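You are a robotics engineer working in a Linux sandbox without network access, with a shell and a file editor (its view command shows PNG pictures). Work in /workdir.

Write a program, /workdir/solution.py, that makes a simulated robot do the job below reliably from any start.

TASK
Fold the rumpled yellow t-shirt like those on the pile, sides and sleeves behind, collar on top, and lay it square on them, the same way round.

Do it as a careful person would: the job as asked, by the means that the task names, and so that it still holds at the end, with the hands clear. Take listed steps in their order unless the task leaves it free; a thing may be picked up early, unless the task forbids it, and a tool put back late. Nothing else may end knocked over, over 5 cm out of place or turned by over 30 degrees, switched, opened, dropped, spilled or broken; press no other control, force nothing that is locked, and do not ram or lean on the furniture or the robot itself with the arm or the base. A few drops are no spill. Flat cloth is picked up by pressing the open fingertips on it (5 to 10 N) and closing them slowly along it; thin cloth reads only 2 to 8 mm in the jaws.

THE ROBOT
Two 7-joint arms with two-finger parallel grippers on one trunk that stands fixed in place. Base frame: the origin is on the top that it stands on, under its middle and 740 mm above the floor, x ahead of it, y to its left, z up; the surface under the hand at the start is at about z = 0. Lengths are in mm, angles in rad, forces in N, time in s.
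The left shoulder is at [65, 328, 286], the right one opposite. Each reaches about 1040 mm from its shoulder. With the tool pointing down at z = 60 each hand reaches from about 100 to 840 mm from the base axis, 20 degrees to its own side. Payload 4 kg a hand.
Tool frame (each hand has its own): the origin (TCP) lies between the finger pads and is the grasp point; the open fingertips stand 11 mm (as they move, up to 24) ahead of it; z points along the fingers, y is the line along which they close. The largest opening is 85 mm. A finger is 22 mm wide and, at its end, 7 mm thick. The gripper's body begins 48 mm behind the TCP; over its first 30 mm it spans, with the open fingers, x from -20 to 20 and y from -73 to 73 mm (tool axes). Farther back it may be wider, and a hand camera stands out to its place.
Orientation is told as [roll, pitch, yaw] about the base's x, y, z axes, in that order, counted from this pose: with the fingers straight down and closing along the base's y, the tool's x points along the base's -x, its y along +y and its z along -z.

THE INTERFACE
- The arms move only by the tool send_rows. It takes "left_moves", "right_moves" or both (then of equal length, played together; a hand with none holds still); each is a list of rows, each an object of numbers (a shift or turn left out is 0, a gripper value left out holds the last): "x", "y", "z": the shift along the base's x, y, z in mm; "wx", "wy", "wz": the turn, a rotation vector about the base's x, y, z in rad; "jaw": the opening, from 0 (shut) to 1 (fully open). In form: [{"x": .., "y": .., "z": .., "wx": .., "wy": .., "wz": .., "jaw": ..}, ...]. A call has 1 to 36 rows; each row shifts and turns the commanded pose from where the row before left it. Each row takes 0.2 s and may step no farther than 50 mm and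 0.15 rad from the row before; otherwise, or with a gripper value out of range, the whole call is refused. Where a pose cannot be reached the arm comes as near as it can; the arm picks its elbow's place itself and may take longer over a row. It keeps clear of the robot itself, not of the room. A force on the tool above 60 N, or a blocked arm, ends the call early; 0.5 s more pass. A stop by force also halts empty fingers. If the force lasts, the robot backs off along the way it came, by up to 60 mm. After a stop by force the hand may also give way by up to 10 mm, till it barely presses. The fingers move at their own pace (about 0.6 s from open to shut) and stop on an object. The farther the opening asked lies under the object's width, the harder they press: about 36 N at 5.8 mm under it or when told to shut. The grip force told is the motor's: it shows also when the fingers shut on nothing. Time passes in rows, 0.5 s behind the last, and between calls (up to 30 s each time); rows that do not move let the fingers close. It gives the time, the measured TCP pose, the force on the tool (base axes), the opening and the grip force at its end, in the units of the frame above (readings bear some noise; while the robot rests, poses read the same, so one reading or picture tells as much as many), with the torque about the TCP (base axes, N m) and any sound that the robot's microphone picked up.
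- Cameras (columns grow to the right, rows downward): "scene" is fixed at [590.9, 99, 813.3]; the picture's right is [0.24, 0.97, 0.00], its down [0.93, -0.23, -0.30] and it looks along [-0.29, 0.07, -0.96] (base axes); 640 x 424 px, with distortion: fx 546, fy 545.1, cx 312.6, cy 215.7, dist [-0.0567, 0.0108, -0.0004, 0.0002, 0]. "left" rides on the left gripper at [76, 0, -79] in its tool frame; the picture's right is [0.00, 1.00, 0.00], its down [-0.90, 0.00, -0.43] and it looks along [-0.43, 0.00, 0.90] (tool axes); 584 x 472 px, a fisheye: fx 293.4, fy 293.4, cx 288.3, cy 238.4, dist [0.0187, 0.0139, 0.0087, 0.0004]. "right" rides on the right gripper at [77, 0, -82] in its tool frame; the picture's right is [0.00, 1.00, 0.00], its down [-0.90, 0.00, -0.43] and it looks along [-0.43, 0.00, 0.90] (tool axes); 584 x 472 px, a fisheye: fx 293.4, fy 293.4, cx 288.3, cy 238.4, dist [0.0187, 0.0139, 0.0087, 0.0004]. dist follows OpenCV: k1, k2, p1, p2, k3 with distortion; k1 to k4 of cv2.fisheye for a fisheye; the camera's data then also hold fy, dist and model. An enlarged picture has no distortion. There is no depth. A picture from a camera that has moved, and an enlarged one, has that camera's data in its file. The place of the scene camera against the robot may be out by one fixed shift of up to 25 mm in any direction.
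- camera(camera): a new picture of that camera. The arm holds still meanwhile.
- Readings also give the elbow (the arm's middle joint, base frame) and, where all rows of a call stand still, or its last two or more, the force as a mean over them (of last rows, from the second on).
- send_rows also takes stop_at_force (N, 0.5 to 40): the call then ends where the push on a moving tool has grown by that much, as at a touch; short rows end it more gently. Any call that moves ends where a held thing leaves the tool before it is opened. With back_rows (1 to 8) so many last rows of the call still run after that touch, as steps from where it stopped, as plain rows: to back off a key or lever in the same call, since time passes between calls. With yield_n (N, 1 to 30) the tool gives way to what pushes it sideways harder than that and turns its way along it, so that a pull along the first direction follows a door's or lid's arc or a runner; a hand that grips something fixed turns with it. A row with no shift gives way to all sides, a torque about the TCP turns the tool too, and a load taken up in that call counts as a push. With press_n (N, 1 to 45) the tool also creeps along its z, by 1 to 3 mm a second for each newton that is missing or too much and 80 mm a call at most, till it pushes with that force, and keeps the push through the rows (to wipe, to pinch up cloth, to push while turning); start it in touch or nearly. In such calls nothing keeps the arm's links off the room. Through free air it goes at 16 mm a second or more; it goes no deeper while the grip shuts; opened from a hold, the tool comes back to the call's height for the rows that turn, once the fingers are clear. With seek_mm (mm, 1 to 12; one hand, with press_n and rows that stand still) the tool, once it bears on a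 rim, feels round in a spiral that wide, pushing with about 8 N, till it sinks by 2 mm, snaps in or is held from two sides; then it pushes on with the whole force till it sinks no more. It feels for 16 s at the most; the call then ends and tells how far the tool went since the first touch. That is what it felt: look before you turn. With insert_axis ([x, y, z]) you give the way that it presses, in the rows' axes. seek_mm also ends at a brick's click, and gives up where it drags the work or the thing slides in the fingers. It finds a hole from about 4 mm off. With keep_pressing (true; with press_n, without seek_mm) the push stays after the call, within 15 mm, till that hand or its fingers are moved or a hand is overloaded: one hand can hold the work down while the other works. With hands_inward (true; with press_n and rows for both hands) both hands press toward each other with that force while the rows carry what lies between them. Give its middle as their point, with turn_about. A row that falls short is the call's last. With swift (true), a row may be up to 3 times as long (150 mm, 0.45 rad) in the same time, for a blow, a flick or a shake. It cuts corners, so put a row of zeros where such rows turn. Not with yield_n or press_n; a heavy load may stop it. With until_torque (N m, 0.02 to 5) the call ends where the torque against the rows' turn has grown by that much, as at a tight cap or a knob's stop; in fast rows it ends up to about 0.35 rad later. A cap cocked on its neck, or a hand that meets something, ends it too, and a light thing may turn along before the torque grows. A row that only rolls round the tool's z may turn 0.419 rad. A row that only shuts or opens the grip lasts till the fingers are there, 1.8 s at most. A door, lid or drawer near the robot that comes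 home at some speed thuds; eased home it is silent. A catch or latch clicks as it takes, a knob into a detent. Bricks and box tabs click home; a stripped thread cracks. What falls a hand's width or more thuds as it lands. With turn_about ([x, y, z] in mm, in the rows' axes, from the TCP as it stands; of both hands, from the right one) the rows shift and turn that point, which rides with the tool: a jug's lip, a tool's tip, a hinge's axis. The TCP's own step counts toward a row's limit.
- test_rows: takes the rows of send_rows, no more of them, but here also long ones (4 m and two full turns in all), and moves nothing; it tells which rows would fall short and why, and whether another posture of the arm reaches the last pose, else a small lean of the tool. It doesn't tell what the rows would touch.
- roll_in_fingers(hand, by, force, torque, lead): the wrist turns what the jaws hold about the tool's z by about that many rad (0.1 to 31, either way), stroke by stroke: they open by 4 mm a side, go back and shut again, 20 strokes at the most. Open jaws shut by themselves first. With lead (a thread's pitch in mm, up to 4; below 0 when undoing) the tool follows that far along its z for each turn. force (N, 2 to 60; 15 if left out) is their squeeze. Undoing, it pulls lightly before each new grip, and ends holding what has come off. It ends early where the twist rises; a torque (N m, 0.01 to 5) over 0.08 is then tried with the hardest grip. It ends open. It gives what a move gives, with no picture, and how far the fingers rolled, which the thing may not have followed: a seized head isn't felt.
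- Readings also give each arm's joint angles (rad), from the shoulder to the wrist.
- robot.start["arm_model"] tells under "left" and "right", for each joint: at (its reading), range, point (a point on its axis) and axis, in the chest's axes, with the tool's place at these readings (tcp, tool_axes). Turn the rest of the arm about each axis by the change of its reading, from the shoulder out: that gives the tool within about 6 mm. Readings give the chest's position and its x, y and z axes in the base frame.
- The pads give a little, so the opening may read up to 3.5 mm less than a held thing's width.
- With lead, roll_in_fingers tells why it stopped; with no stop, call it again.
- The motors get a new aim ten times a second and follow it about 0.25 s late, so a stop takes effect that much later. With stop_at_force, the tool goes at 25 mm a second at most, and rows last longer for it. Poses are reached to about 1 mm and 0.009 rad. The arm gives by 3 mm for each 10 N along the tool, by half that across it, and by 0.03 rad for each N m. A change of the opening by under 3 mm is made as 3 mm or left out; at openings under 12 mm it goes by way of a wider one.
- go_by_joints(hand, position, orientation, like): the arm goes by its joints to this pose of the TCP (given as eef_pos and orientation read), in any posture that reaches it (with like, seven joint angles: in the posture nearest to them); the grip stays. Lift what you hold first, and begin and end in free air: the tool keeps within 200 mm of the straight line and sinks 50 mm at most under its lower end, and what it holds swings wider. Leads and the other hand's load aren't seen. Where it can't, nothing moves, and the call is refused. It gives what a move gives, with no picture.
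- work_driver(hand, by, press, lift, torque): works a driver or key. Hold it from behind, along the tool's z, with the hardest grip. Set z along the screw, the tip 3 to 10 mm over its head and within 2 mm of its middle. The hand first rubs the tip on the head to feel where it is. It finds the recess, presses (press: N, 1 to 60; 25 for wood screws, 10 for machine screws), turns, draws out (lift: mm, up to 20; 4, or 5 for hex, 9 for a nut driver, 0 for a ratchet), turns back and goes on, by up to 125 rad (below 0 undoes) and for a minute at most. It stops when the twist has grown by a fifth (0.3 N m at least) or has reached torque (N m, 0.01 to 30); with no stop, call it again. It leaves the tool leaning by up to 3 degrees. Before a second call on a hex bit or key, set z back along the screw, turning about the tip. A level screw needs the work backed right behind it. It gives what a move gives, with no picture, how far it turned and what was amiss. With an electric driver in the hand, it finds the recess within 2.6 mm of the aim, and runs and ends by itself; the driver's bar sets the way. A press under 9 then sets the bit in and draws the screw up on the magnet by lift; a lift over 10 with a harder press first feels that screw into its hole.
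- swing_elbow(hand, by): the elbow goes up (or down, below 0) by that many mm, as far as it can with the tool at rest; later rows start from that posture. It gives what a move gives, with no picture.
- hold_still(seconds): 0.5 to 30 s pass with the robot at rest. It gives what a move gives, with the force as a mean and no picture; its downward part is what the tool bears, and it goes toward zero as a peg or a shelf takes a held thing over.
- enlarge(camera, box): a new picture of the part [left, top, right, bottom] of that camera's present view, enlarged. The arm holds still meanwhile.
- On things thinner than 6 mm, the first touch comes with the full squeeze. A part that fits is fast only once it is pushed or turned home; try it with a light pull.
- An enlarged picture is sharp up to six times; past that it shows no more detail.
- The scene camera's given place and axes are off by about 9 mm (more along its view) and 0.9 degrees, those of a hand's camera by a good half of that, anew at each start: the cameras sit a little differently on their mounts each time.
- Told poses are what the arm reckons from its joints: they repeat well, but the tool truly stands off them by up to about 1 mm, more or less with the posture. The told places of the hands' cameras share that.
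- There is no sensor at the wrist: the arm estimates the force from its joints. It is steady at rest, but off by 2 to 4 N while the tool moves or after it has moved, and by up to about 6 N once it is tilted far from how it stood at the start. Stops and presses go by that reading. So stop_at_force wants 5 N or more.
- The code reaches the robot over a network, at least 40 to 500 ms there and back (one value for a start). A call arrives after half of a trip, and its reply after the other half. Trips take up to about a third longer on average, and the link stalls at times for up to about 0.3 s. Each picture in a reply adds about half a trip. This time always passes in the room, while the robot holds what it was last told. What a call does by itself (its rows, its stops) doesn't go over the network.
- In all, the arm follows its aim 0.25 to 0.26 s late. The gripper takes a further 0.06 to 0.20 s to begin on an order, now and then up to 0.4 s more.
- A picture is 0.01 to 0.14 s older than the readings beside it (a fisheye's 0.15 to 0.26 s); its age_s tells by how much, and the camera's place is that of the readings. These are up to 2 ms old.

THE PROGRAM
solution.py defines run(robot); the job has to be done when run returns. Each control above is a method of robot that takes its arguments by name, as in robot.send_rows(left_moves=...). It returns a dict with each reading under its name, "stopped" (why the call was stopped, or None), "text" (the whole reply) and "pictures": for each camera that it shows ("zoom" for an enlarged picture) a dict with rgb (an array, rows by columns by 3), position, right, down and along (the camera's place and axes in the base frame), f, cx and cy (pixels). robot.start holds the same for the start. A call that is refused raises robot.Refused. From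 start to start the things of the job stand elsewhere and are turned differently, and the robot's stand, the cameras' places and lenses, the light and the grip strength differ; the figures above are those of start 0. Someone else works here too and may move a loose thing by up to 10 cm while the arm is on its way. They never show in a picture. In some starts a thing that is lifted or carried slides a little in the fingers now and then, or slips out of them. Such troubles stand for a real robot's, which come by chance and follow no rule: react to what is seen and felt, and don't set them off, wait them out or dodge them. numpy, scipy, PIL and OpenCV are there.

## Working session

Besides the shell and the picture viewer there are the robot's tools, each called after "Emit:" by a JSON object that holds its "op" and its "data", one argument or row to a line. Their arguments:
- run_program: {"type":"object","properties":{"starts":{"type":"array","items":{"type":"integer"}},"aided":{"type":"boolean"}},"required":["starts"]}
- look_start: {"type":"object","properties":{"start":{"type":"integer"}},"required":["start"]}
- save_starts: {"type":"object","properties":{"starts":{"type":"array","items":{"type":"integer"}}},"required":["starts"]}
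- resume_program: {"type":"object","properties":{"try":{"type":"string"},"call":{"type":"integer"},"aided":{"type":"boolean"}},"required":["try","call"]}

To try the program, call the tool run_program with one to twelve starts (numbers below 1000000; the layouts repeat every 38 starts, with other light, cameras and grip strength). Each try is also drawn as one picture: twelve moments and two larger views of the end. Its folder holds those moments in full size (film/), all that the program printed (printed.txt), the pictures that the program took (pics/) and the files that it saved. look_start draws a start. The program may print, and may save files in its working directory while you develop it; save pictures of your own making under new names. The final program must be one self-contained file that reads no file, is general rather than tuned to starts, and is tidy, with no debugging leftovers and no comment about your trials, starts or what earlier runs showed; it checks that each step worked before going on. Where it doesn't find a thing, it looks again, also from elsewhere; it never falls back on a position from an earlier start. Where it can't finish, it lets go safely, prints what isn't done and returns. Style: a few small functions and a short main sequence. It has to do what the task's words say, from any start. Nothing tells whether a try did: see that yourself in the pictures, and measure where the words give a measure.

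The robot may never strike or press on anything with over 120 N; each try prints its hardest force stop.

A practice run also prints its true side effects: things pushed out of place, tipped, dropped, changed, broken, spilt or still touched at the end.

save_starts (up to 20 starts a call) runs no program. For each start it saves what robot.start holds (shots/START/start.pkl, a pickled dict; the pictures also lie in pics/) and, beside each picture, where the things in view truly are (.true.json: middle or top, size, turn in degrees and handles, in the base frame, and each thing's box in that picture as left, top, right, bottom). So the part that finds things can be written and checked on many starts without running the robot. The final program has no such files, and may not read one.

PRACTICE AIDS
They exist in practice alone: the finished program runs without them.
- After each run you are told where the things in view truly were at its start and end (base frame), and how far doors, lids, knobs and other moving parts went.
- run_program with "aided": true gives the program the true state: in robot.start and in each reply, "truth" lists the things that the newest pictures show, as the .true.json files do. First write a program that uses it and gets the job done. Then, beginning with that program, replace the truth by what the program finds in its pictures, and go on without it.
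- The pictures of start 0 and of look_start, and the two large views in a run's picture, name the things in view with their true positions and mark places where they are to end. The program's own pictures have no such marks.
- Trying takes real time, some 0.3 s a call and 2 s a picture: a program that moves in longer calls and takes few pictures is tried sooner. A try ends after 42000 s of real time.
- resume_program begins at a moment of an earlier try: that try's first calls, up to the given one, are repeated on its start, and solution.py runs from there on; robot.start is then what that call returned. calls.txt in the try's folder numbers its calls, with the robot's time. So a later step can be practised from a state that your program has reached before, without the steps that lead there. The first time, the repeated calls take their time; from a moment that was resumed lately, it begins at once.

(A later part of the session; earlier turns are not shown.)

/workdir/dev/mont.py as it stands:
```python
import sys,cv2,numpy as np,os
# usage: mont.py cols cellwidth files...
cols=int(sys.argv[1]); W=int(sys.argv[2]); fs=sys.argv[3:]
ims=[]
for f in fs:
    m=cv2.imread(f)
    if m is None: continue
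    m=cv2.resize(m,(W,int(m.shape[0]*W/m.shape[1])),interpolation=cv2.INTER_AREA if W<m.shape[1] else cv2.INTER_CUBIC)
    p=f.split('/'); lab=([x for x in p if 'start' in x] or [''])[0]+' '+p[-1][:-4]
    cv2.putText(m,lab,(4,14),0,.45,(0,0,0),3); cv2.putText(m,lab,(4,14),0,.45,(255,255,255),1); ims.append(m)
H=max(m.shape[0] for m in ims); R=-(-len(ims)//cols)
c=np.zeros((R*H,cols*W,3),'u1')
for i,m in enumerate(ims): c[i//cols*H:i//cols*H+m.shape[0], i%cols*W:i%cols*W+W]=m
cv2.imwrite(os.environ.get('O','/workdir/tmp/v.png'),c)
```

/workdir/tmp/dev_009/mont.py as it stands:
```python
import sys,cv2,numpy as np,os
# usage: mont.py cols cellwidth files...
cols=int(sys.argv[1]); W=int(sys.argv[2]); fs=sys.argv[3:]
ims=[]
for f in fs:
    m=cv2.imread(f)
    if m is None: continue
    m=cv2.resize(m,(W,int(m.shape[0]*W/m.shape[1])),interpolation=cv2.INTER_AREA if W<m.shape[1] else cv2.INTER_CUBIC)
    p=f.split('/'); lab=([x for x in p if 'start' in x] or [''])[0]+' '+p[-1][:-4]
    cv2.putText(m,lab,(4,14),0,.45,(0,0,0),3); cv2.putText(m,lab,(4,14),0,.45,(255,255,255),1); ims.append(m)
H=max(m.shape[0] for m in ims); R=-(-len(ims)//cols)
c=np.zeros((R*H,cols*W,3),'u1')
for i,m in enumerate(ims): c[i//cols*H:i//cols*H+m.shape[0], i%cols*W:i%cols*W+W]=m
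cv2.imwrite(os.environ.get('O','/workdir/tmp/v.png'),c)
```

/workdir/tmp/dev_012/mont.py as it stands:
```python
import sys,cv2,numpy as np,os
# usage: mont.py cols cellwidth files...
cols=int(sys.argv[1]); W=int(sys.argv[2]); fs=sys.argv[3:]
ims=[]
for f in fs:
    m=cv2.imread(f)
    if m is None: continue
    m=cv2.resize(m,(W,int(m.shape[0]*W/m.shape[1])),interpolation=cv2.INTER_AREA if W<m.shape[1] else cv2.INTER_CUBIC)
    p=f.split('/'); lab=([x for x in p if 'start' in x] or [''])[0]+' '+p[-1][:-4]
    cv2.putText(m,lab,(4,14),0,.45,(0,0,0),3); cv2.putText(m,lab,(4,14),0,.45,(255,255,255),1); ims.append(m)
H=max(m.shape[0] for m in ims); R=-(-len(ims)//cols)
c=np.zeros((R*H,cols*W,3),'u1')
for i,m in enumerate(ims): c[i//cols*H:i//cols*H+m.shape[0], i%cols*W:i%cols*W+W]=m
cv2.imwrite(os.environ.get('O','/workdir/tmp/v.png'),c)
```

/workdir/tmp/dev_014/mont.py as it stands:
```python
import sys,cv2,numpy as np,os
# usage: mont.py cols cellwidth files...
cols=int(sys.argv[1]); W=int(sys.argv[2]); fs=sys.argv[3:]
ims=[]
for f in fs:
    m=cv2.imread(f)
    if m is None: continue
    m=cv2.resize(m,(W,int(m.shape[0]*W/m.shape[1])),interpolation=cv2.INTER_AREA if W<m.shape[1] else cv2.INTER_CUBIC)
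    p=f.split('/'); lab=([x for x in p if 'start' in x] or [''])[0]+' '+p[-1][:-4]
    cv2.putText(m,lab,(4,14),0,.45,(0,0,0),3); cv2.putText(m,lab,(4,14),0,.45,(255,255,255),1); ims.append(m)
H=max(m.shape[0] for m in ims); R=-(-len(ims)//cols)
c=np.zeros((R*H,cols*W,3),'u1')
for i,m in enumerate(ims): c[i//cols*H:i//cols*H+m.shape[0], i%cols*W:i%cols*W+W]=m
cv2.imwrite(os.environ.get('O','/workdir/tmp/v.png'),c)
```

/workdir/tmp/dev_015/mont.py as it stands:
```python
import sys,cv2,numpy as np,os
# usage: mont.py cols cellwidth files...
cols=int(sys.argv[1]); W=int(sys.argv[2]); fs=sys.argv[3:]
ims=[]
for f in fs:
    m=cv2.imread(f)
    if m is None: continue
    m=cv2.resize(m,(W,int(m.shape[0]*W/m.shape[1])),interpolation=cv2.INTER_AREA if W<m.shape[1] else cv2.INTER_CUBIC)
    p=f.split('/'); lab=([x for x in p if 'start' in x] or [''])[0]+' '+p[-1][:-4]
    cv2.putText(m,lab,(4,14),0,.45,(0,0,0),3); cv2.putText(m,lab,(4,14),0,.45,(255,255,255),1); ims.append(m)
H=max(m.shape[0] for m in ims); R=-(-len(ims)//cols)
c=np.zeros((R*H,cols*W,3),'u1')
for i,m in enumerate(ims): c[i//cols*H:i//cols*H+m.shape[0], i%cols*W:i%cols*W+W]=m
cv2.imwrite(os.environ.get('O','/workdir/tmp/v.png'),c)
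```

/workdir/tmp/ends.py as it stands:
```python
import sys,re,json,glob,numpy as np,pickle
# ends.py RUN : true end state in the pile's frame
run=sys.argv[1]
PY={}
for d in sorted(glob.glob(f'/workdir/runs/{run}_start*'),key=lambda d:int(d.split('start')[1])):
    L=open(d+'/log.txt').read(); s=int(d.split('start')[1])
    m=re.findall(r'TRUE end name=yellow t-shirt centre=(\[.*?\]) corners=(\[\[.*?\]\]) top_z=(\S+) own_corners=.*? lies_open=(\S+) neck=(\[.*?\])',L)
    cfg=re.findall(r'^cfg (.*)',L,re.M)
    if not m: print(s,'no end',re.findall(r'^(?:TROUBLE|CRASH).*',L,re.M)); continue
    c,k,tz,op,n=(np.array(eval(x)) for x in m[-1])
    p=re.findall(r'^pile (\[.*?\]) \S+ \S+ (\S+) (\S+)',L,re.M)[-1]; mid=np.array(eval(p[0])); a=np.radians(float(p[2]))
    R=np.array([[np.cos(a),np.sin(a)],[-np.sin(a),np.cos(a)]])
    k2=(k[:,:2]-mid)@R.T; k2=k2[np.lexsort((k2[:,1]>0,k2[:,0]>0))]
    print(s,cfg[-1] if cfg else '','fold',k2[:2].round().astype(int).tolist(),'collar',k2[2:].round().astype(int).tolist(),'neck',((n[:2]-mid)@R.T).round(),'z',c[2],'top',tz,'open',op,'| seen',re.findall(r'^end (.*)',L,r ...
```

```bash
cd /workdir/tmp; python3 ends.py 016; for s in 4 18 13 24 10 12 22 37 23 14 21 5; do echo "== $s"; grep -E "^(end|TROUBLE|MISSED|CRASH|carry|packet|hem |print|pile|hemcost)" ../runs/016_start$s/log.txt | cut -c1-150; done; cd ..; python3 dev/mont.py 4 400 $(for s in 4 10 12 22 37 23 14; do ls runs/016_start$s/z_end*.png | tail -1; done)
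```

```text
4 {'redo': 1} fold [[-106, -94], [-112, 82]] collar [[108, -80], [89, 95]] neck [103.   8.] z 58.0 top 84.0 open 0.28 | seen [-79.6, 84.14] [-116.13, 112.18] loose 5.05
5 no end ['TROUBLE the sides did not fold to the width of the pile']
10 {'rounds': 1} fold [[-108, -84], [-107, 94]] collar [[86, -115], [88, 99]] neck [102.  10.] z 54.0 top 90.0 open 0.31 | seen [-102.46, 91.23] [-115.77, 106.17] loose 9.21
12 {'rounds': 1} fold [[-112, -86], [-115, 91]] collar [[87, -114], [103, 83]] neck [109. -12.] z 56.0 top 88.0 open 0.31 | seen [-101.51, 81.37] [-118.38, 115.69] loose 4.85
13 no end ['TROUBLE the pile is not clearly to be seen']
14 {'rounds': 1} fold [[-115, -93], [-114, 86]] collar [[96, -112], [96, 83]] neck [103.  -5.] z 54.0 top 76.0 open 0.31 | seen [-106.9, 92.74] [-118.04, 105.72] loose 4.75
18 no end ['TROUBLE the shirt did not fold to the size of the pile']
21 no end ['TROUBLE the shirt does not come to lie flat']
22 {'rounds': 1} fold [[-111, -89], [-108, 94]] collar [[99, -88], [93, 105]] neck [109.   6.] z 54.0 top 83.0 open 0.32 | seen [-99.55, 99.68] [-114.7, 113.53] loose 8.59
23 {'rounds': 1} fold [[-119, -91], [-120, 91]] collar [[103, -103], [103, 88]] neck [116.  -7.] z 55.0 top 76.0 open 0.32 | seen [-92.03, 87.27] [-123.77, 114.29] loose 4.78
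24 no end ['TROUBLE the sides did not fold to the width of the pile']
37 {'rounds': 1} fold [[-114, -95], [-111, 91]] collar [[111, -81], [91, 105]] neck [109.   7.] z 55.0 top 77.0 open 0.31 | seen [-93.11, 95.32] [-113.47, 110.63] loose 6.83
== 4
pile [587.62, 377.03] 182.43 219.82 44.0 -177.61
hem 0 [0.0, 0.0, 0.0] [0.0, 0.0] 657.62
hem 0.96 [303.6, 135.52, -84.01] [-157.13, 155.87] 237.25
pile [587.75, 377.09] 181.68 218.04 44.0 -178.7
hemcost 1.57
hem 0.96 [199.76, 26.08, -19.5] [-157.59, 158.75] 432.46
print 0.0
packet [-0.71, -93.49] [218.98, 94.53] [[1.0, 206.0], [0.0, 204.0], [1.0, 213.0]]
pile [587.64, 377.29] 182.64 219.54 44.0 -177.8
carry [5.59, 60.54] 0.0 218.66 180.86
end [-79.6, 84.14] [-116.13, 112.18] loose 5.05
TROUBLE the shirt on the pile is not neat
hem 0.91 [614.06, 476.0, -90.01] [-124.42, 137.89] 201.97
hem 0.93 [599.28, -91.33, 72.01] [-145.92, 153.9] 228.29
TROUBLE the cloth slipped from the fingers
hem 0.77 [583.05, 302.4, -106.51] [-171.01, 155.26] 202.96
hem 0.9 [381.29, -149.16, 94.51] [-192.46, 193.8] 264.12
TROUBLE the cloth slipped from the fingers
hem 0.79 [122.37, 232.24, -45.0] [-136.53, 148.41] 280.4
hem 0.79 [333.8, -137.5, 91.51] [-182.88, 172.86] 242.08
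hem 0.79 [327.13, 68.21, -82.51] [-175.87, 160.25] 225.66
hem 0.76 [386.26, 135.9, -96.01] [-181.57, 140.43] 235.0
hem 0.76 [333.62, 70.81, -85.51] [-159.01, 142.3] 213.54
TROUBLE the shirt does not come to lie flat
== 18
pile [470.22, 270.99] 184.36 222.24 44.0 136.68
hem 0 [0.0, 0.0, 0.0] [0.0, 0.0] 286.0
hem 0.96 [257.26, 60.0, -90.01] [-151.78, 160.74] 265.53
pile [469.49, 270.79] 183.37 221.75 44.0 136.85
hemcost 9.99
hem 0.96 [201.79, 127.0, -37.5] [-157.47, 159.18] 367.9
print 4.0
packet [-0.0, -142.65] [254.07, 91.43] [[8.0, 220.0], [-0.0, 227.0], [2.0, 246.0]]
TROUBLE the shirt did not fold to the size of the pile
== 13
TROUBLE the pile is not clearly to be seen
== 24
pile [985.07, -186.17] 183.58 223.16 36.0 93.37
hem 0 [0.0, 0.0, 0.0] [0.0, 0.0] 694.0
hem 0.95 [314.54, 100.95, -87.01] [-154.17, 154.37] 227.01
pile [986.95, -187.71] 186.76 219.98 32.0 92.39
hemcost 1.44
hem 0.96 [193.37, 15.36, -16.5] [-154.03, 153.87] 425.78
print 0.0
TROUBLE the sides did not fold to the width of the pile
== 10
pile [825.68, 276.07] 187.21 226.75 36.0 137.29
hem 0 [0.0, 0.0, 0.0] [0.0, 0.0] 714.0
hem 0.97 [313.18, 94.58, -87.01] [-156.17, 155.74] 220.72
pile [826.32, 275.28] 187.19 225.0 36.0 136.74
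hemcost 1.35
hem 0.96 [203.81, 24.0, -19.5] [-156.88, 157.56] 434.12
print 0.0
packet [-1.72, -97.67] [224.3, 93.87] [[6.0, 219.0], [-0.0, 211.0], [-1.0, 212.0]]
pile [826.55, 277.62] 185.54 227.9 36.0 138.37
carry [9.73, 63.78] -0.06 223.23 186.87
end [-102.46, 91.23] [-115.77, 106.17] loose 9.21
== 12
pile [821.93, 205.71] 184.39 224.81 36.0 135.88
hem 0 [0.0, 0.0, 0.0] [0.0, 0.0] 651.99
hem 0.96 [380.25, 104.62, -88.51] [-158.61, 154.27] 247.57
pile [822.67, 205.57] 184.51 223.87 36.0 136.22
hemcost 2.5
hem 0.97 [185.45, 14.63, -18.0] [-159.08, 155.09] 425.97
print 0.0
packet [-2.09, -93.23] [231.63, 90.38] [[3.0, 220.0], [0.0, 221.0], [3.0, 225.0]]
pile [823.43, 206.65] 185.74 224.4 36.0 136.74
carry [9.01, 64.11] -0.02 230.72 177.86
end [-101.51, 81.37] [-118.38, 115.69] loose 4.85
== 22
pile [754.01, 276.81] 184.8 226.75 40.0 137.73
hem 0 [0.0, 0.0, 0.0] [0.0, 0.0] 584.0
hem 0.96 [308.06, 114.0, -90.01] [-150.06, 153.94] 240.0
pile [753.71, 275.27] 186.89 224.05 40.0 136.79
hemcost 1.55
hem 0.95 [179.87, 26.26, -16.5] [-159.32, 159.21] 436.48
print 0.0
packet [-0.27, -95.87] [227.18, 99.73] [[1.0, 215.0], [-0.0, 217.0], [2.0, 217.0]]
pile [753.36, 275.97] 186.42 226.41 40.0 137.29
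carry [6.07, 62.34] 0.02 226.41 187.25
end [-99.55, 99.68] [-114.7, 113.53] loose 8.59
== 37
pile [614.22, 345.79] 185.73 223.65 36.0 136.55
hem 0 [0.0, 0.0, 0.0] [0.0, 0.0] 422.0
hem 0.96 [315.69, 119.46, -84.01] [-154.84, 156.53] 227.19
pile [613.66, 345.51] 186.65 223.58 36.0 136.85
hemcost 2.76
hem 0.97 [150.95, 2.83, 16.5] [-156.48, 154.65] 429.53
print 0.0
packet [-0.0, -115.26] [226.89, 99.19] [[7.0, 216.0], [-0.0, 215.0], [3.0, 216.0]]
pile [614.24, 345.95] 185.82 223.8 36.0 136.74
carry [4.0, 60.74] -0.05 229.06 179.95
end [-93.11, 95.32] [-113.47, 110.63] loose 6.83
== 23
pile [289.28, 375.9] 183.58 220.89 40.0 -178.78
hem 0 [0.0, 0.0, 0.0] [0.0, 0.0] 426.0
hem 0.97 [311.31, 203.07, -85.51] [-159.94, 159.38] 308.33
pile [288.52, 376.48] 184.18 221.96 40.0 -177.4
hemcost 5.62
hem 0.97 [130.04, 0.65, -10.5] [-153.74, 157.08] 405.54
print 0.0
packet [0.0, -97.28] [244.55, 98.97] [[5.0, 232.0], [0.0, 227.0], [1.0, 234.0]]
pile [290.09, 376.8] 183.1 220.9 40.0 -177.61
carry [2.15, 60.11] -0.03 242.94 188.42
end [-92.03, 87.27] [-123.77, 114.29] loose 4.78
== 14
pile [684.14, 274.38] 185.73 225.34 36.0 138.01
hem 0 [0.0, 0.0, 0.0] [0.0, 0.0] 506.0
hem 0.95 [384.75, -126.56, 91.51] [-157.22, 156.27] 271.48
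pile [684.06, 273.12] 187.45 224.66 36.0 136.74
hemcost 10.24
hem 0.97 [169.19, -36.67, 15.0] [-158.33, 157.85] 432.07
print 0.0
packet [-0.44, -96.22] [226.55, 97.24] [[3.0, 212.0], [0.0, 207.0], [1.0, 216.0]]
pile [684.36, 273.89] 187.67 225.05 36.0 137.29
carry [4.62, 61.43] -0.01 225.86 187.53
end [-106.9, 92.74] [-118.04, 105.72] loose 4.75
== 21
pile [681.28, 412.8] 186.08 224.15 44.0 136.74
hem 0 [0.0, 0.0, 0.0] [0.0, 0.0] 493.99
hem 0.94 [290.16, 105.94, -90.01] [-153.84, 151.84] 245.94
hem 0.91 [344.44, 232.49, -28.5] [-158.33, 161.45] 243.7
hem 0.86 [320.78, 248.99, -25.5] [-141.33, 125.01] 254.69
hem 0.89 [333.14, 243.5, -30.0] [-147.81, 145.55] 265.83
hem 0.89 [298.58, 217.04, -21.0] [-121.88, 134.19] 249.43
hem 0.89 [296.02, 220.75, -19.5] [-132.04, 138.41] 257.95
hem 0.84 [314.84, 252.27, -27.0] [-136.06, 135.63] 276.75
hem 0.8 [392.85, 80.57, -109.51] [-162.67, 170.76] 275.78
TROUBLE the shirt does not come to lie flat
== 5
pile [545.44, 342.5] 181.88 221.77 40.0 138.18
hem 0 [0.0, 0.0, 0.0] [0.0, 0.0] 377.72
hem 0.96 [308.75, 131.29, -81.01] [-158.07, 157.8] 240.48
pile [544.68, 341.19] 182.37 221.09 40.0 135.91
hemcost 2.18
hem 0.97 [243.58, 206.02, -37.5] [-157.79, 159.56] 386.03
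print 0.0
TROUBLE the sides did not fold to the width of the pile
```

View /workdir/tmp/v.png

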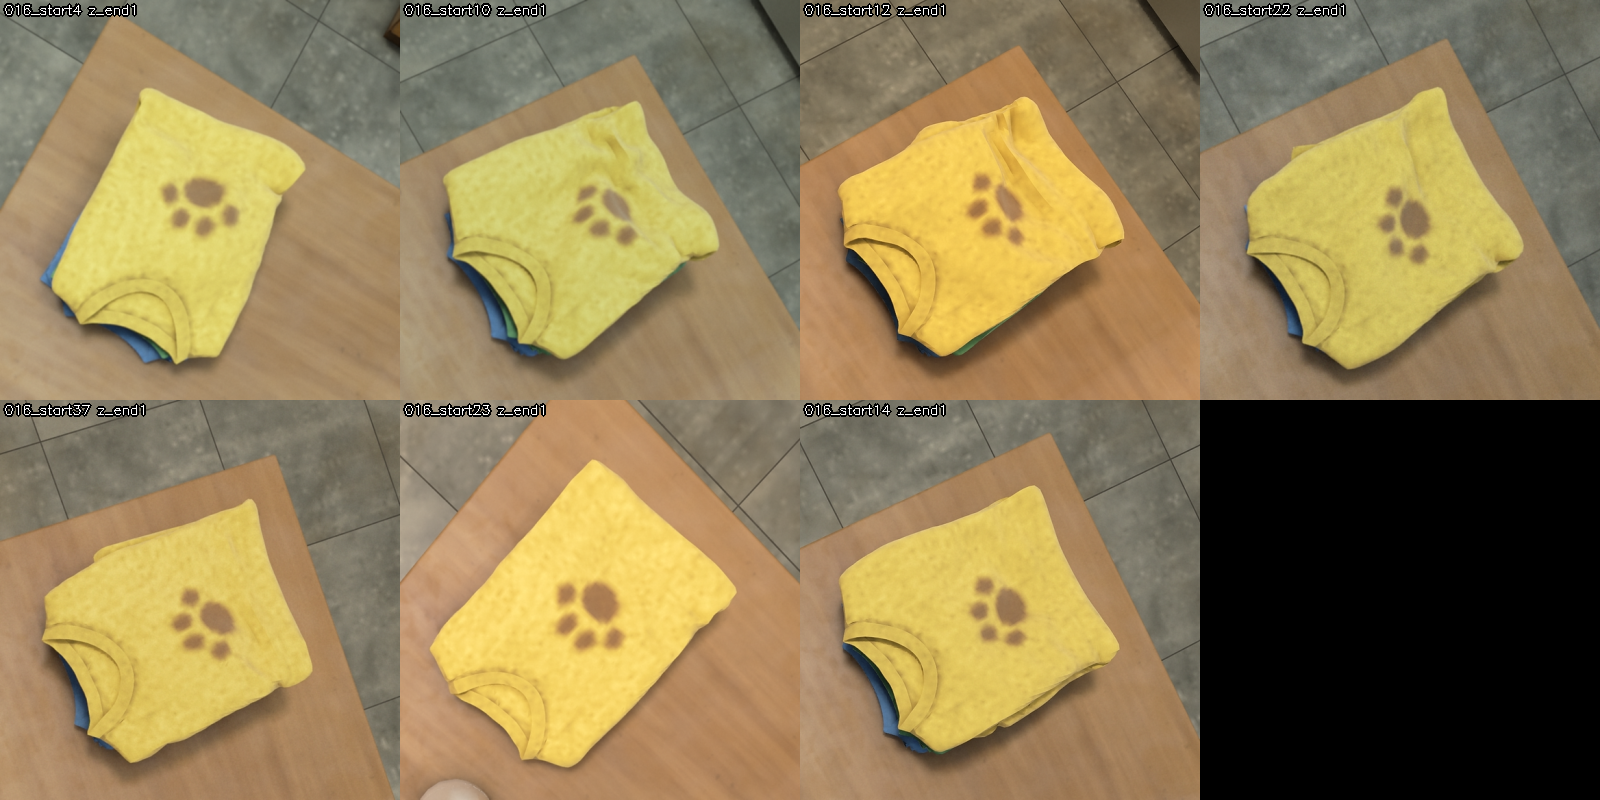

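```bash
cd /workdir; python3 dev/mont.py 6 266 $(ls runs/016_start4/d*.png | tail -n +9) $(ls runs/016_start21/d*.png | tail -n +2); grep -E "^(place|tips|track take)" runs/016_start21/log.txt runs/016_start4/log.txt | cut -c14-200
```

```text
t21/log.txt:place [177.23, 17.62, 23.68] room 1.2 total 12.36
t21/log.txt:tips [[370.2, 134.9], [430.84, 293.14]] [[-0.81, -0.58], [0.46, 0.89]] right left None 0
t21/log.txt:place [321.56, 134.51, -82.8] room 0.75 total 6.06
t21/log.txt:tips [[143.64, -97.61], [412.59, -91.96]] [[-0.93, -0.36], [0.8, -0.6]] right left False 1
t21/log.txt:place [280.95, 158.82, -20.13] room 0.07 total 1.6
t21/log.txt:tips [[442.94, -57.17], [523.96, 159.1]] [[-0.6, -0.8], [0.95, 0.32]] right left False 1
t21/log.txt:place [281.8, 171.76, -23.48] room 0.02 total 1.59
t21/log.txt:tips [[444.57, -17.47], [524.99, 213.58]] [[-0.53, -0.85], [0.82, 0.57]] right left False 1
t21/log.txt:place [286.6, 170.92, -23.93] room 0.03 total 1.59
t21/log.txt:tips [[442.12, -51.56], [523.07, 175.72]] [[-0.41, -0.91], [0.88, 0.48]] right left False 1
t21/log.txt:place [278.82, 158.31, -20.13] room 0.07 total 1.6
t21/log.txt:tips [[444.85, -33.56], [515.22, 216.15]] [[-0.25, -0.97], [0.71, 0.71]] right left False 1
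t21/log.txt:place [276.94, 154.96, -19.54] room 0.08 total 1.62
t21/log.txt:tips [[451.93, -37.35], [522.25, 236.07]] [[-0.4, -0.91], [0.54, 0.84]] right left False 1
t21/log.txt:place [284.61, 161.83, -21.11] room 0.07 total 1.6
t21/log.txt:tips [[438.64, -45.56], [398.86, 294.96]] [[0.46, -0.89], [-0.26, 0.97]] right left None 0
t21/log.txt:place [332.75, 132.88, -82.71] room 1.06 total 6.82
t21/log.txt:tips [[449.91, -22.2], [164.92, -101.36]] [[0.69, 0.72], [-0.96, 0.28]] left right None 0
t21/log.txt:place [319.19, 135.59, -82.77] room 0.69 total 6.0
t4/log.txt:place [208.55, 8.13, -19.22] room 0.0 total 9.17
t4/log.txt:tips [[614.3, -8.6], [494.03, 118.3]] [[0.2, -0.98], [-0.59, 0.81]] right left None 0
t4/log.txt:place [319.24, 129.84, -82.18] room 0.0 total 5.18
t4/log.txt:place [506.46, 40.34, -9.67] room 0.01 total 224.29
t4/log.txt:track take_off 224.28 right: [524.44, 306.81, 5.0, 1.61, 0.13, 0.18, 0.0] -> [703.06, -62.15, 8.0, 1.4, 0.0, 0.0, 0.0] left: [519.22, 442.71, 5.0, 4.75, -0.0, 0.0, 0.0] -> [725
t4/log.txt:tips [[755.92, 60.13], [593.49, 118.49]] [[0.96, 0.3], [-0.73, 0.69]] right left False 1
t4/log.txt:place [511.88, -45.31, -3.63] room 0.0 total 0.8
t4/log.txt:tips [[735.87, 234.49], [405.02, 294.7]] [[0.99, 0.11], [-0.64, 0.77]] right left None 0
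t4/log.txt:place [323.94, 128.7, -82.18] room 0.0 total 5.3
t4/log.txt:tips [[483.18, 93.59], [307.62, 38.95]] [[0.99, 0.13], [-0.88, 0.48]] left right False 0
t4/log.txt:place [430.05, 105.37, -86.32] room 0.0 total 9.72
t4/log.txt:tips [[163.27, -93.62], [232.64, 255.35]] [[-0.31, -0.95], [0.11, 0.99]] right left None 0
t4/log.txt:place [319.24, 129.84, -82.18] room 0.0 total 5.18
t4/log.txt:tips [[518.53, -85.02], [140.84, -82.41]] [[0.98, -0.19], [-0.51, 0.86]] left right None 0
t4/log.txt:place [355.03, 113.63, -83.91] room 0.0 total 6.89
t4/log.txt:tips [[561.34, -79.73], [146.07, -139.67]] [[0.9, 0.43], [-0.82, 0.57]] left right None 0
t4/log.txt:place [358.76, -110.53, 84.09] room 0.0 total 7.0
t4/log.txt:tips [[168.46, 125.26], [597.72, 79.04]] [[-1.0, -0.09], [1.0, 0.04]] left right None 0
t4/log.txt:place [362.53, 109.1, -84.5] room 0.0 total 6.8
t4/log.txt:tips [[158.57, -127.71], [595.32, -85.84]] [[-0.61, -0.79], [0.87, 0.5]] right left None 0
t4/log.txt:place [354.36, -115.77, 83.15] room 0.0 total 7.0
```

View /workdir/tmp/v.png

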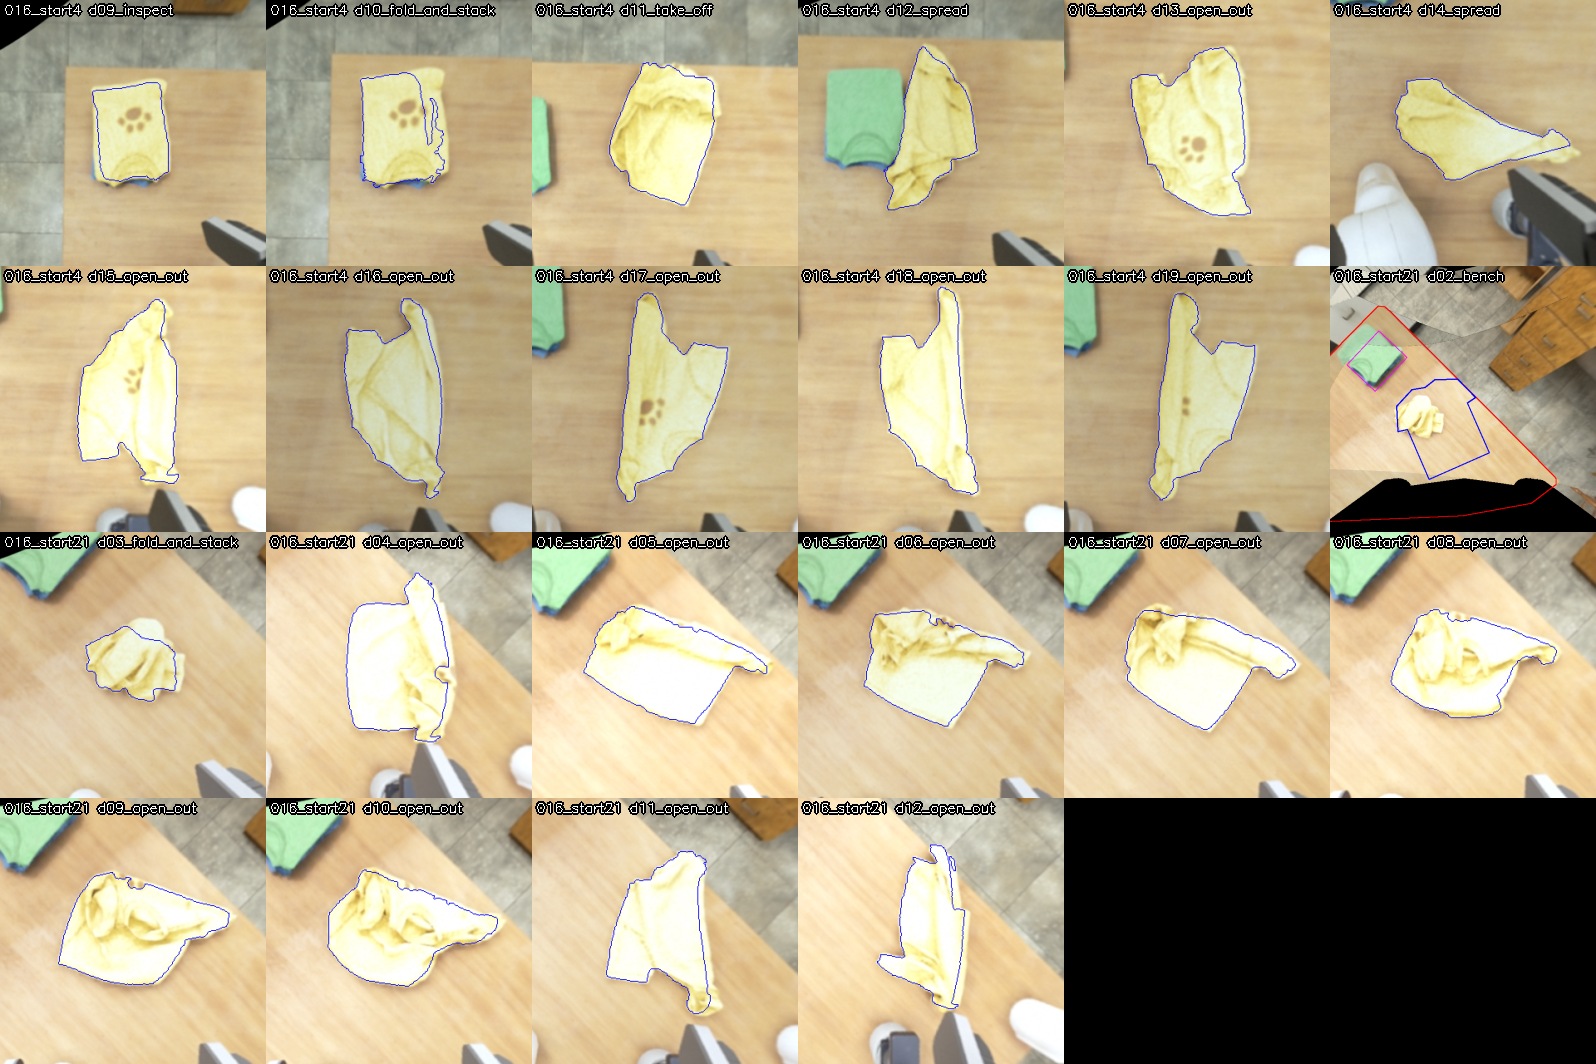

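```bash
cd /workdir; python3 dev/mont.py 5 320 $(ls runs/016_start24/d*.png | tail -n +5) $(ls runs/016_start5/d*.png | tail -n +5) $(ls runs/016_start18/d*.png | tail -n +5) $(ls runs/016_start13/pics/*.png | tail -n 4); for s in 24 5 18; do grep -E "^(flat|side|edges|half)" runs/016_start$s/log.txt | cut -c1-200; done; cut -c1-200 runs/016_start13/log.txt | tail -12
```

```text
flat [192.37, 13.34, -15.75] [-154.42, 156.04] [0.81, 409.02] 426.81
side -1.0 [[35.34, -121.64], [299.89, -178.0]] [[35.34, -57.12], [299.89, -12.76]]
edges [[-53.0, 139.0], [-66.0, 152.0], [-78.0, 156.0], [-86.0, 157.0], [-87.0, 182.0], [-89.0, 178.0], [-87.0, 156.0]] [0.32, 410.94] -88.75 181.97
side 1.0 [[52.79, 118.47], [348.64, 142.82]] [[52.79, 60.75], [348.64, 47.94]]
edges [[-54.0, 83.0], [-67.0, 85.0], [-78.0, 94.0], [-86.0, 96.0], [-88.0, 91.0], [-90.0, 90.0], [-89.0, 89.0]] [3.61, 412.67] -90.47 97.1
flat [241.63, 204.71, -35.7] [-158.67, 157.63] [0.9, 358.65] 392.2
side -1.0 [[37.98, -127.32], [287.57, -176.16]] [[37.98, -47.05], [287.57, -9.72]]
edges [[-76.0, 147.0], [-77.0, 162.0], [-80.0, 158.0], [-85.0, 157.0], [-85.0, 161.0], [-100.0, 177.0], [79.0, 185.0]] [4.82, 361.03] -103.64 186.36
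side 1.0 [[53.61, 128.09], [359.64, 148.44]] [[53.61, 46.8], [359.64, 37.93]]
edges [[-77.0, 66.0], [-77.0, 72.0], [-81.0, 81.0], [-84.0, 85.0], [-85.0, 86.0], [-96.0, 85.0], [7.0, 34.0]] [1.81, 380.12] -99.37 87.25
flat [201.34, 126.66, -37.08] [-157.12, 157.8] [0.72, 323.25] 369.1
side -1.0 [[30.56, -126.35], [282.1, -139.74]] [[30.56, -49.02], [282.1, -46.85]]
edges [[-91.0, 141.0], [-92.0, 159.0], [-93.0, 159.0], [-95.0, 155.0], [-91.0, 152.0], [-89.0, 184.0], [0.0, 0.0]] [2.77, 306.99] -133.0 186.95
side 1.0 [[46.78, 122.67], [317.54, 153.92]] [[46.78, 52.89], [317.54, 33.45]]
edges [[-91.0, 80.0], [-92.0, 84.0], [-93.0, 87.0], [-95.0, 88.0], [-91.0, 88.0], [-85.0, 36.0], [0.0, 0.0]] [2.94, 314.55] -129.42 89.47
half [198.6, 119.81, -36.49] [[37.03, -69.68], [41.56, 69.68]] [[345.91, -69.68], [345.91, 69.68]] 120.0
side -1.0 [[132.92, -109.65]] [[132.92, -69.94]]
edges [[-78.0, 91.0], [-98.0, 90.0], [-96.0, 89.0], [-100.0, 89.0], [0.0, 0.0], [0.0, 0.0], [0.0, 0.0]] [0.0, 235.89] -104.46 92.67
calib right [-0.28, -0.96] 0.94
  travel[21] t=49.4 r=45 l:[198, 250, 411] F[2, 1, -2] w85.1 q0.0,-0.1 r:[198, -249, 412] F[0, -3, 1] w85.1 q-0.0,0.3
  travel[10] t=52.3 r=50 l:[475, 200, 412] F[2, 1, -1] w85.1 q-0.1,-0.3 r:[475, -200, 411] F[0, -1, 2] w85.1 q-0.5,-0.2
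  travel[13] t=55.9 r=55 l:[209, 378, 421] F[0, 1, 0] w85.1 q0.0,-0.4 r:[376, 27, 402] F[0, -2, 2] w85.1 q-0.8,-0.4
  travel[13] t=59.5 r=61 l:[390, 379, 399] F[-1, 1, -2] w85.1 q0.2,0.2 r:[390, -380, 400] F[1, 0, 2] w85.1 q-0.2,0.1
  travel[13] t=65.3 r=65 l:[375, -28, 401] F[1, 1, -2] w85.1 q-0.4,-0.4 r:[209, -377, 420] F[-1, -1, 2] w85.1 q0.0,-0.3
  travel[25] t=71.6 r=71 l:[582, 584, 356] F[2, 0, 0] w85.1 q0.3,0.0 r:[729, 260, 302] F[2, -1, 2] w85.1 q-0.2,-0.3
  travel[22] t=78.0 r=78 l:[633, 669, 310] F[-2, 1, 0] w85.1 q0.1,0.1 r:[822, 383, 284] F[2, 0, 5] w85.1 q-0.1,-0.4 right hand out of reach, approached as far as the arm can: row 20 (row 20: the arm i
  travel[6] t=79.9 r=80 l:[633, 669, 310] F[-1, 1, 0] w85.1 q0.1,0.1 r:[822, 384, 285] F[2, -1, 4] w85.1 q-0.1,-0.4
TROUBLE the pile is not clearly to be seen
  let_go[4] t=85.3 r=88 l:[608, 654, 426] F[-2, 0, 0] w27.6 q0.2,0.0 r:[794, 358, 373] F[3, -1, 4] w28.3 q0.3,-0.6
  travel[23] t=91.5 r=93 l:[390, 380, 400] F[1, 0, 0] w85.1 q0.1,0.2 r:[389, -379, 408] F[0, 0, 1] w85.1 q-1.1,0.0
```

View /workdir/tmp/v.png

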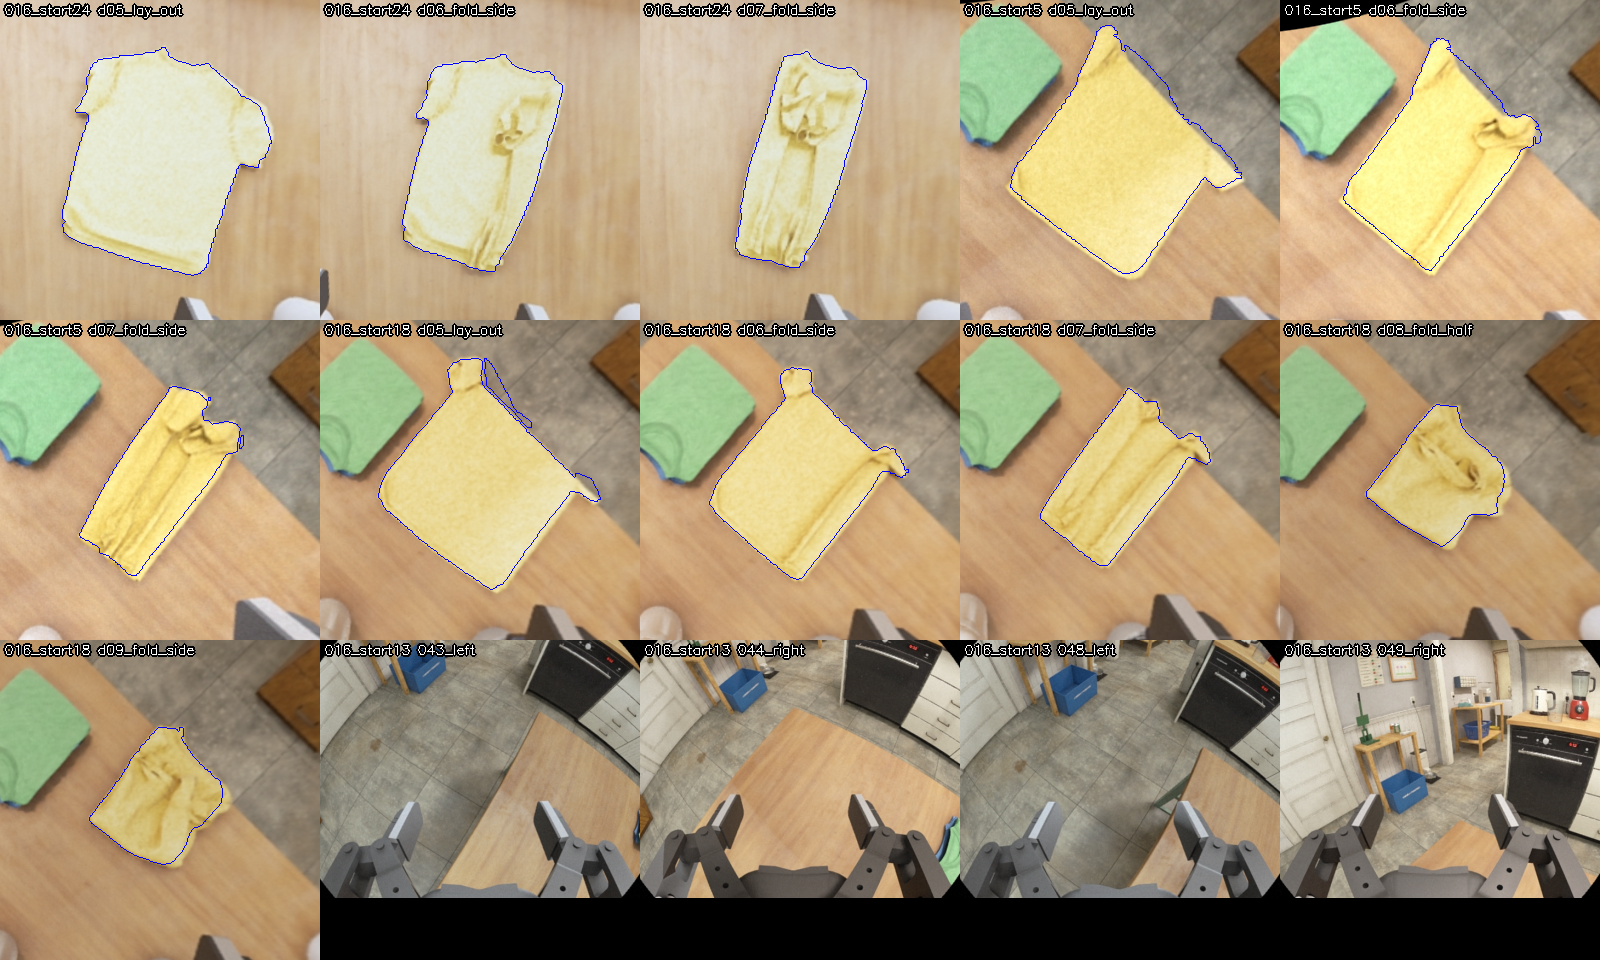

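```bash
cd /workdir; python3 dev/mont.py 3 520 runs/016_start18/d02_bench.png runs/016_start5/d02_bench.png runs/015_start20/d02_bench.png runs/015_start2/d02_bench.png runs/016_start23/d02_bench.png runs/016_start24/d02_bench.png; cat tmp/plan.py | head -50
```

```text
import pickle,numpy as np,cv2,time,sys
src=''.join(open('/workdir/dev/'+f).read() for f in ('p1_vision.py','p2_motion.py','p3_look.py','p4_plan.py'))
np.set_printoptions(suppress=True,linewidth=200)
def log(*a): pass
CFG={}
exec(src)
class R: start=pickle.load(open('/workdir/shots/1/start.pkl','rb'))
arms=Arms(R)
L=pickle.load(open('/workdir/tmp/layouts.pkl','rb'))
lay={}
for s,d in L.items():
    yaw=91 if s in (1,4,7,8,9,11,16,17,23,26,29,30,31,32,34,35,36) else 136 if s in (0,6,15,19,28,33) else 1 if s in (13,24) else 46
    c={3:(800,200),10:(830,280),12:(820,275),22:(750,420),13:(870,-200),24:(960,-190)}.get(s,d['pile'])
    lay.setdefault((int(round(c[0],-1)),int(round(c[1],-1)),yaw),s)
def world(x,y,yaw):
    p=Pile.__new__(Pile); p.middle=np.array([x,y],float); p.up=toward(np.radians(yaw+89)); p.width,p.long,p.top=185,222,42
    d=GRID-p.middle; far=-d@p.up; lf=d@left_of(-p.up)
    return np.minimum.reduce([208-far,far+692,163-lf,lf+1037]),p
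if __name__=='__main__':
  ims=[]
  for key,s in sorted(lay.items(),key=lambda k:(k[0][2],k[0][0])):
    if len(sys.argv)>1 and str(s) not in sys.argv[1].split(','): continue
    room,p=world(*key); t=time.time(); b=Bench(arms,room,p); t=time.time()-t
    parts=np.round(b.folding_cost(b.site,True),1)
    res=[]
    for i in (1,):
        def cost(pl): return ways(arms,b.open_track(np.array([430,0,np.pi]),410,pl))[0][1]+b.regrip_costs(pl).sum(0)
        pl=b.best_place(b.hem_room,cost); res.append((float(b.hem_room(pl)+cost(pl)),pl))
    c,pl=min(res,key=lambda r:r[0])
    print(s,key,'site',(b.site*[1,1,57.3]).round(),'room',b.flat_room(b.site).round(1),parts,'| open',(pl*[1,1,57.3]).round(),round(c,1),b.hem_room(pl).round(1),b.regrip_costs(pl).round(1),'t',round(t,1))
    im=np.where(room[...,None]>0,[150,190,220],[90,90,90]).astype('u1'); im[p.distance(GRID)<0]=[80,200,80]
    px=lambda P:((P-ORIGIN)/CELL)[...,::-1].astype('i4')
    for q in arms.posts: cv2.circle(im,tuple(px(q).tolist()),25,(255,255,255),-1)
    h=np.array([[0,158],[262,158],[270,210],[385,160],[428,60],[412,0]]); sh=np.vstack([h,(h*[1,-1])[::-1]])
    cv2.fillPoly(im,[px(turned(sh,b.site[2])+b.site[:2])],(40,220,240))
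    cv2.polylines(im,[px(turned(np.array([[270,158],[0,158],[0,-158],[270,-158.]]),pl[2])+pl[:2])],False,(200,0,0),3)
    im=cv2.resize(im[80:680,100:750][::-1,::-1],(260,240),interpolation=cv2.INTER_AREA); cv2.putText(im,str(s),(5,20),0,.7,(0,0,255),2); ims.append(im)
  ims+=[ims[0]*0]*(-len(ims)%6)
  cv2.imwrite('/workdir/tmp/v.png',np.vstack([np.hstack(ims[i:i+6]) for i in range(0,len(ims),6)]))
```

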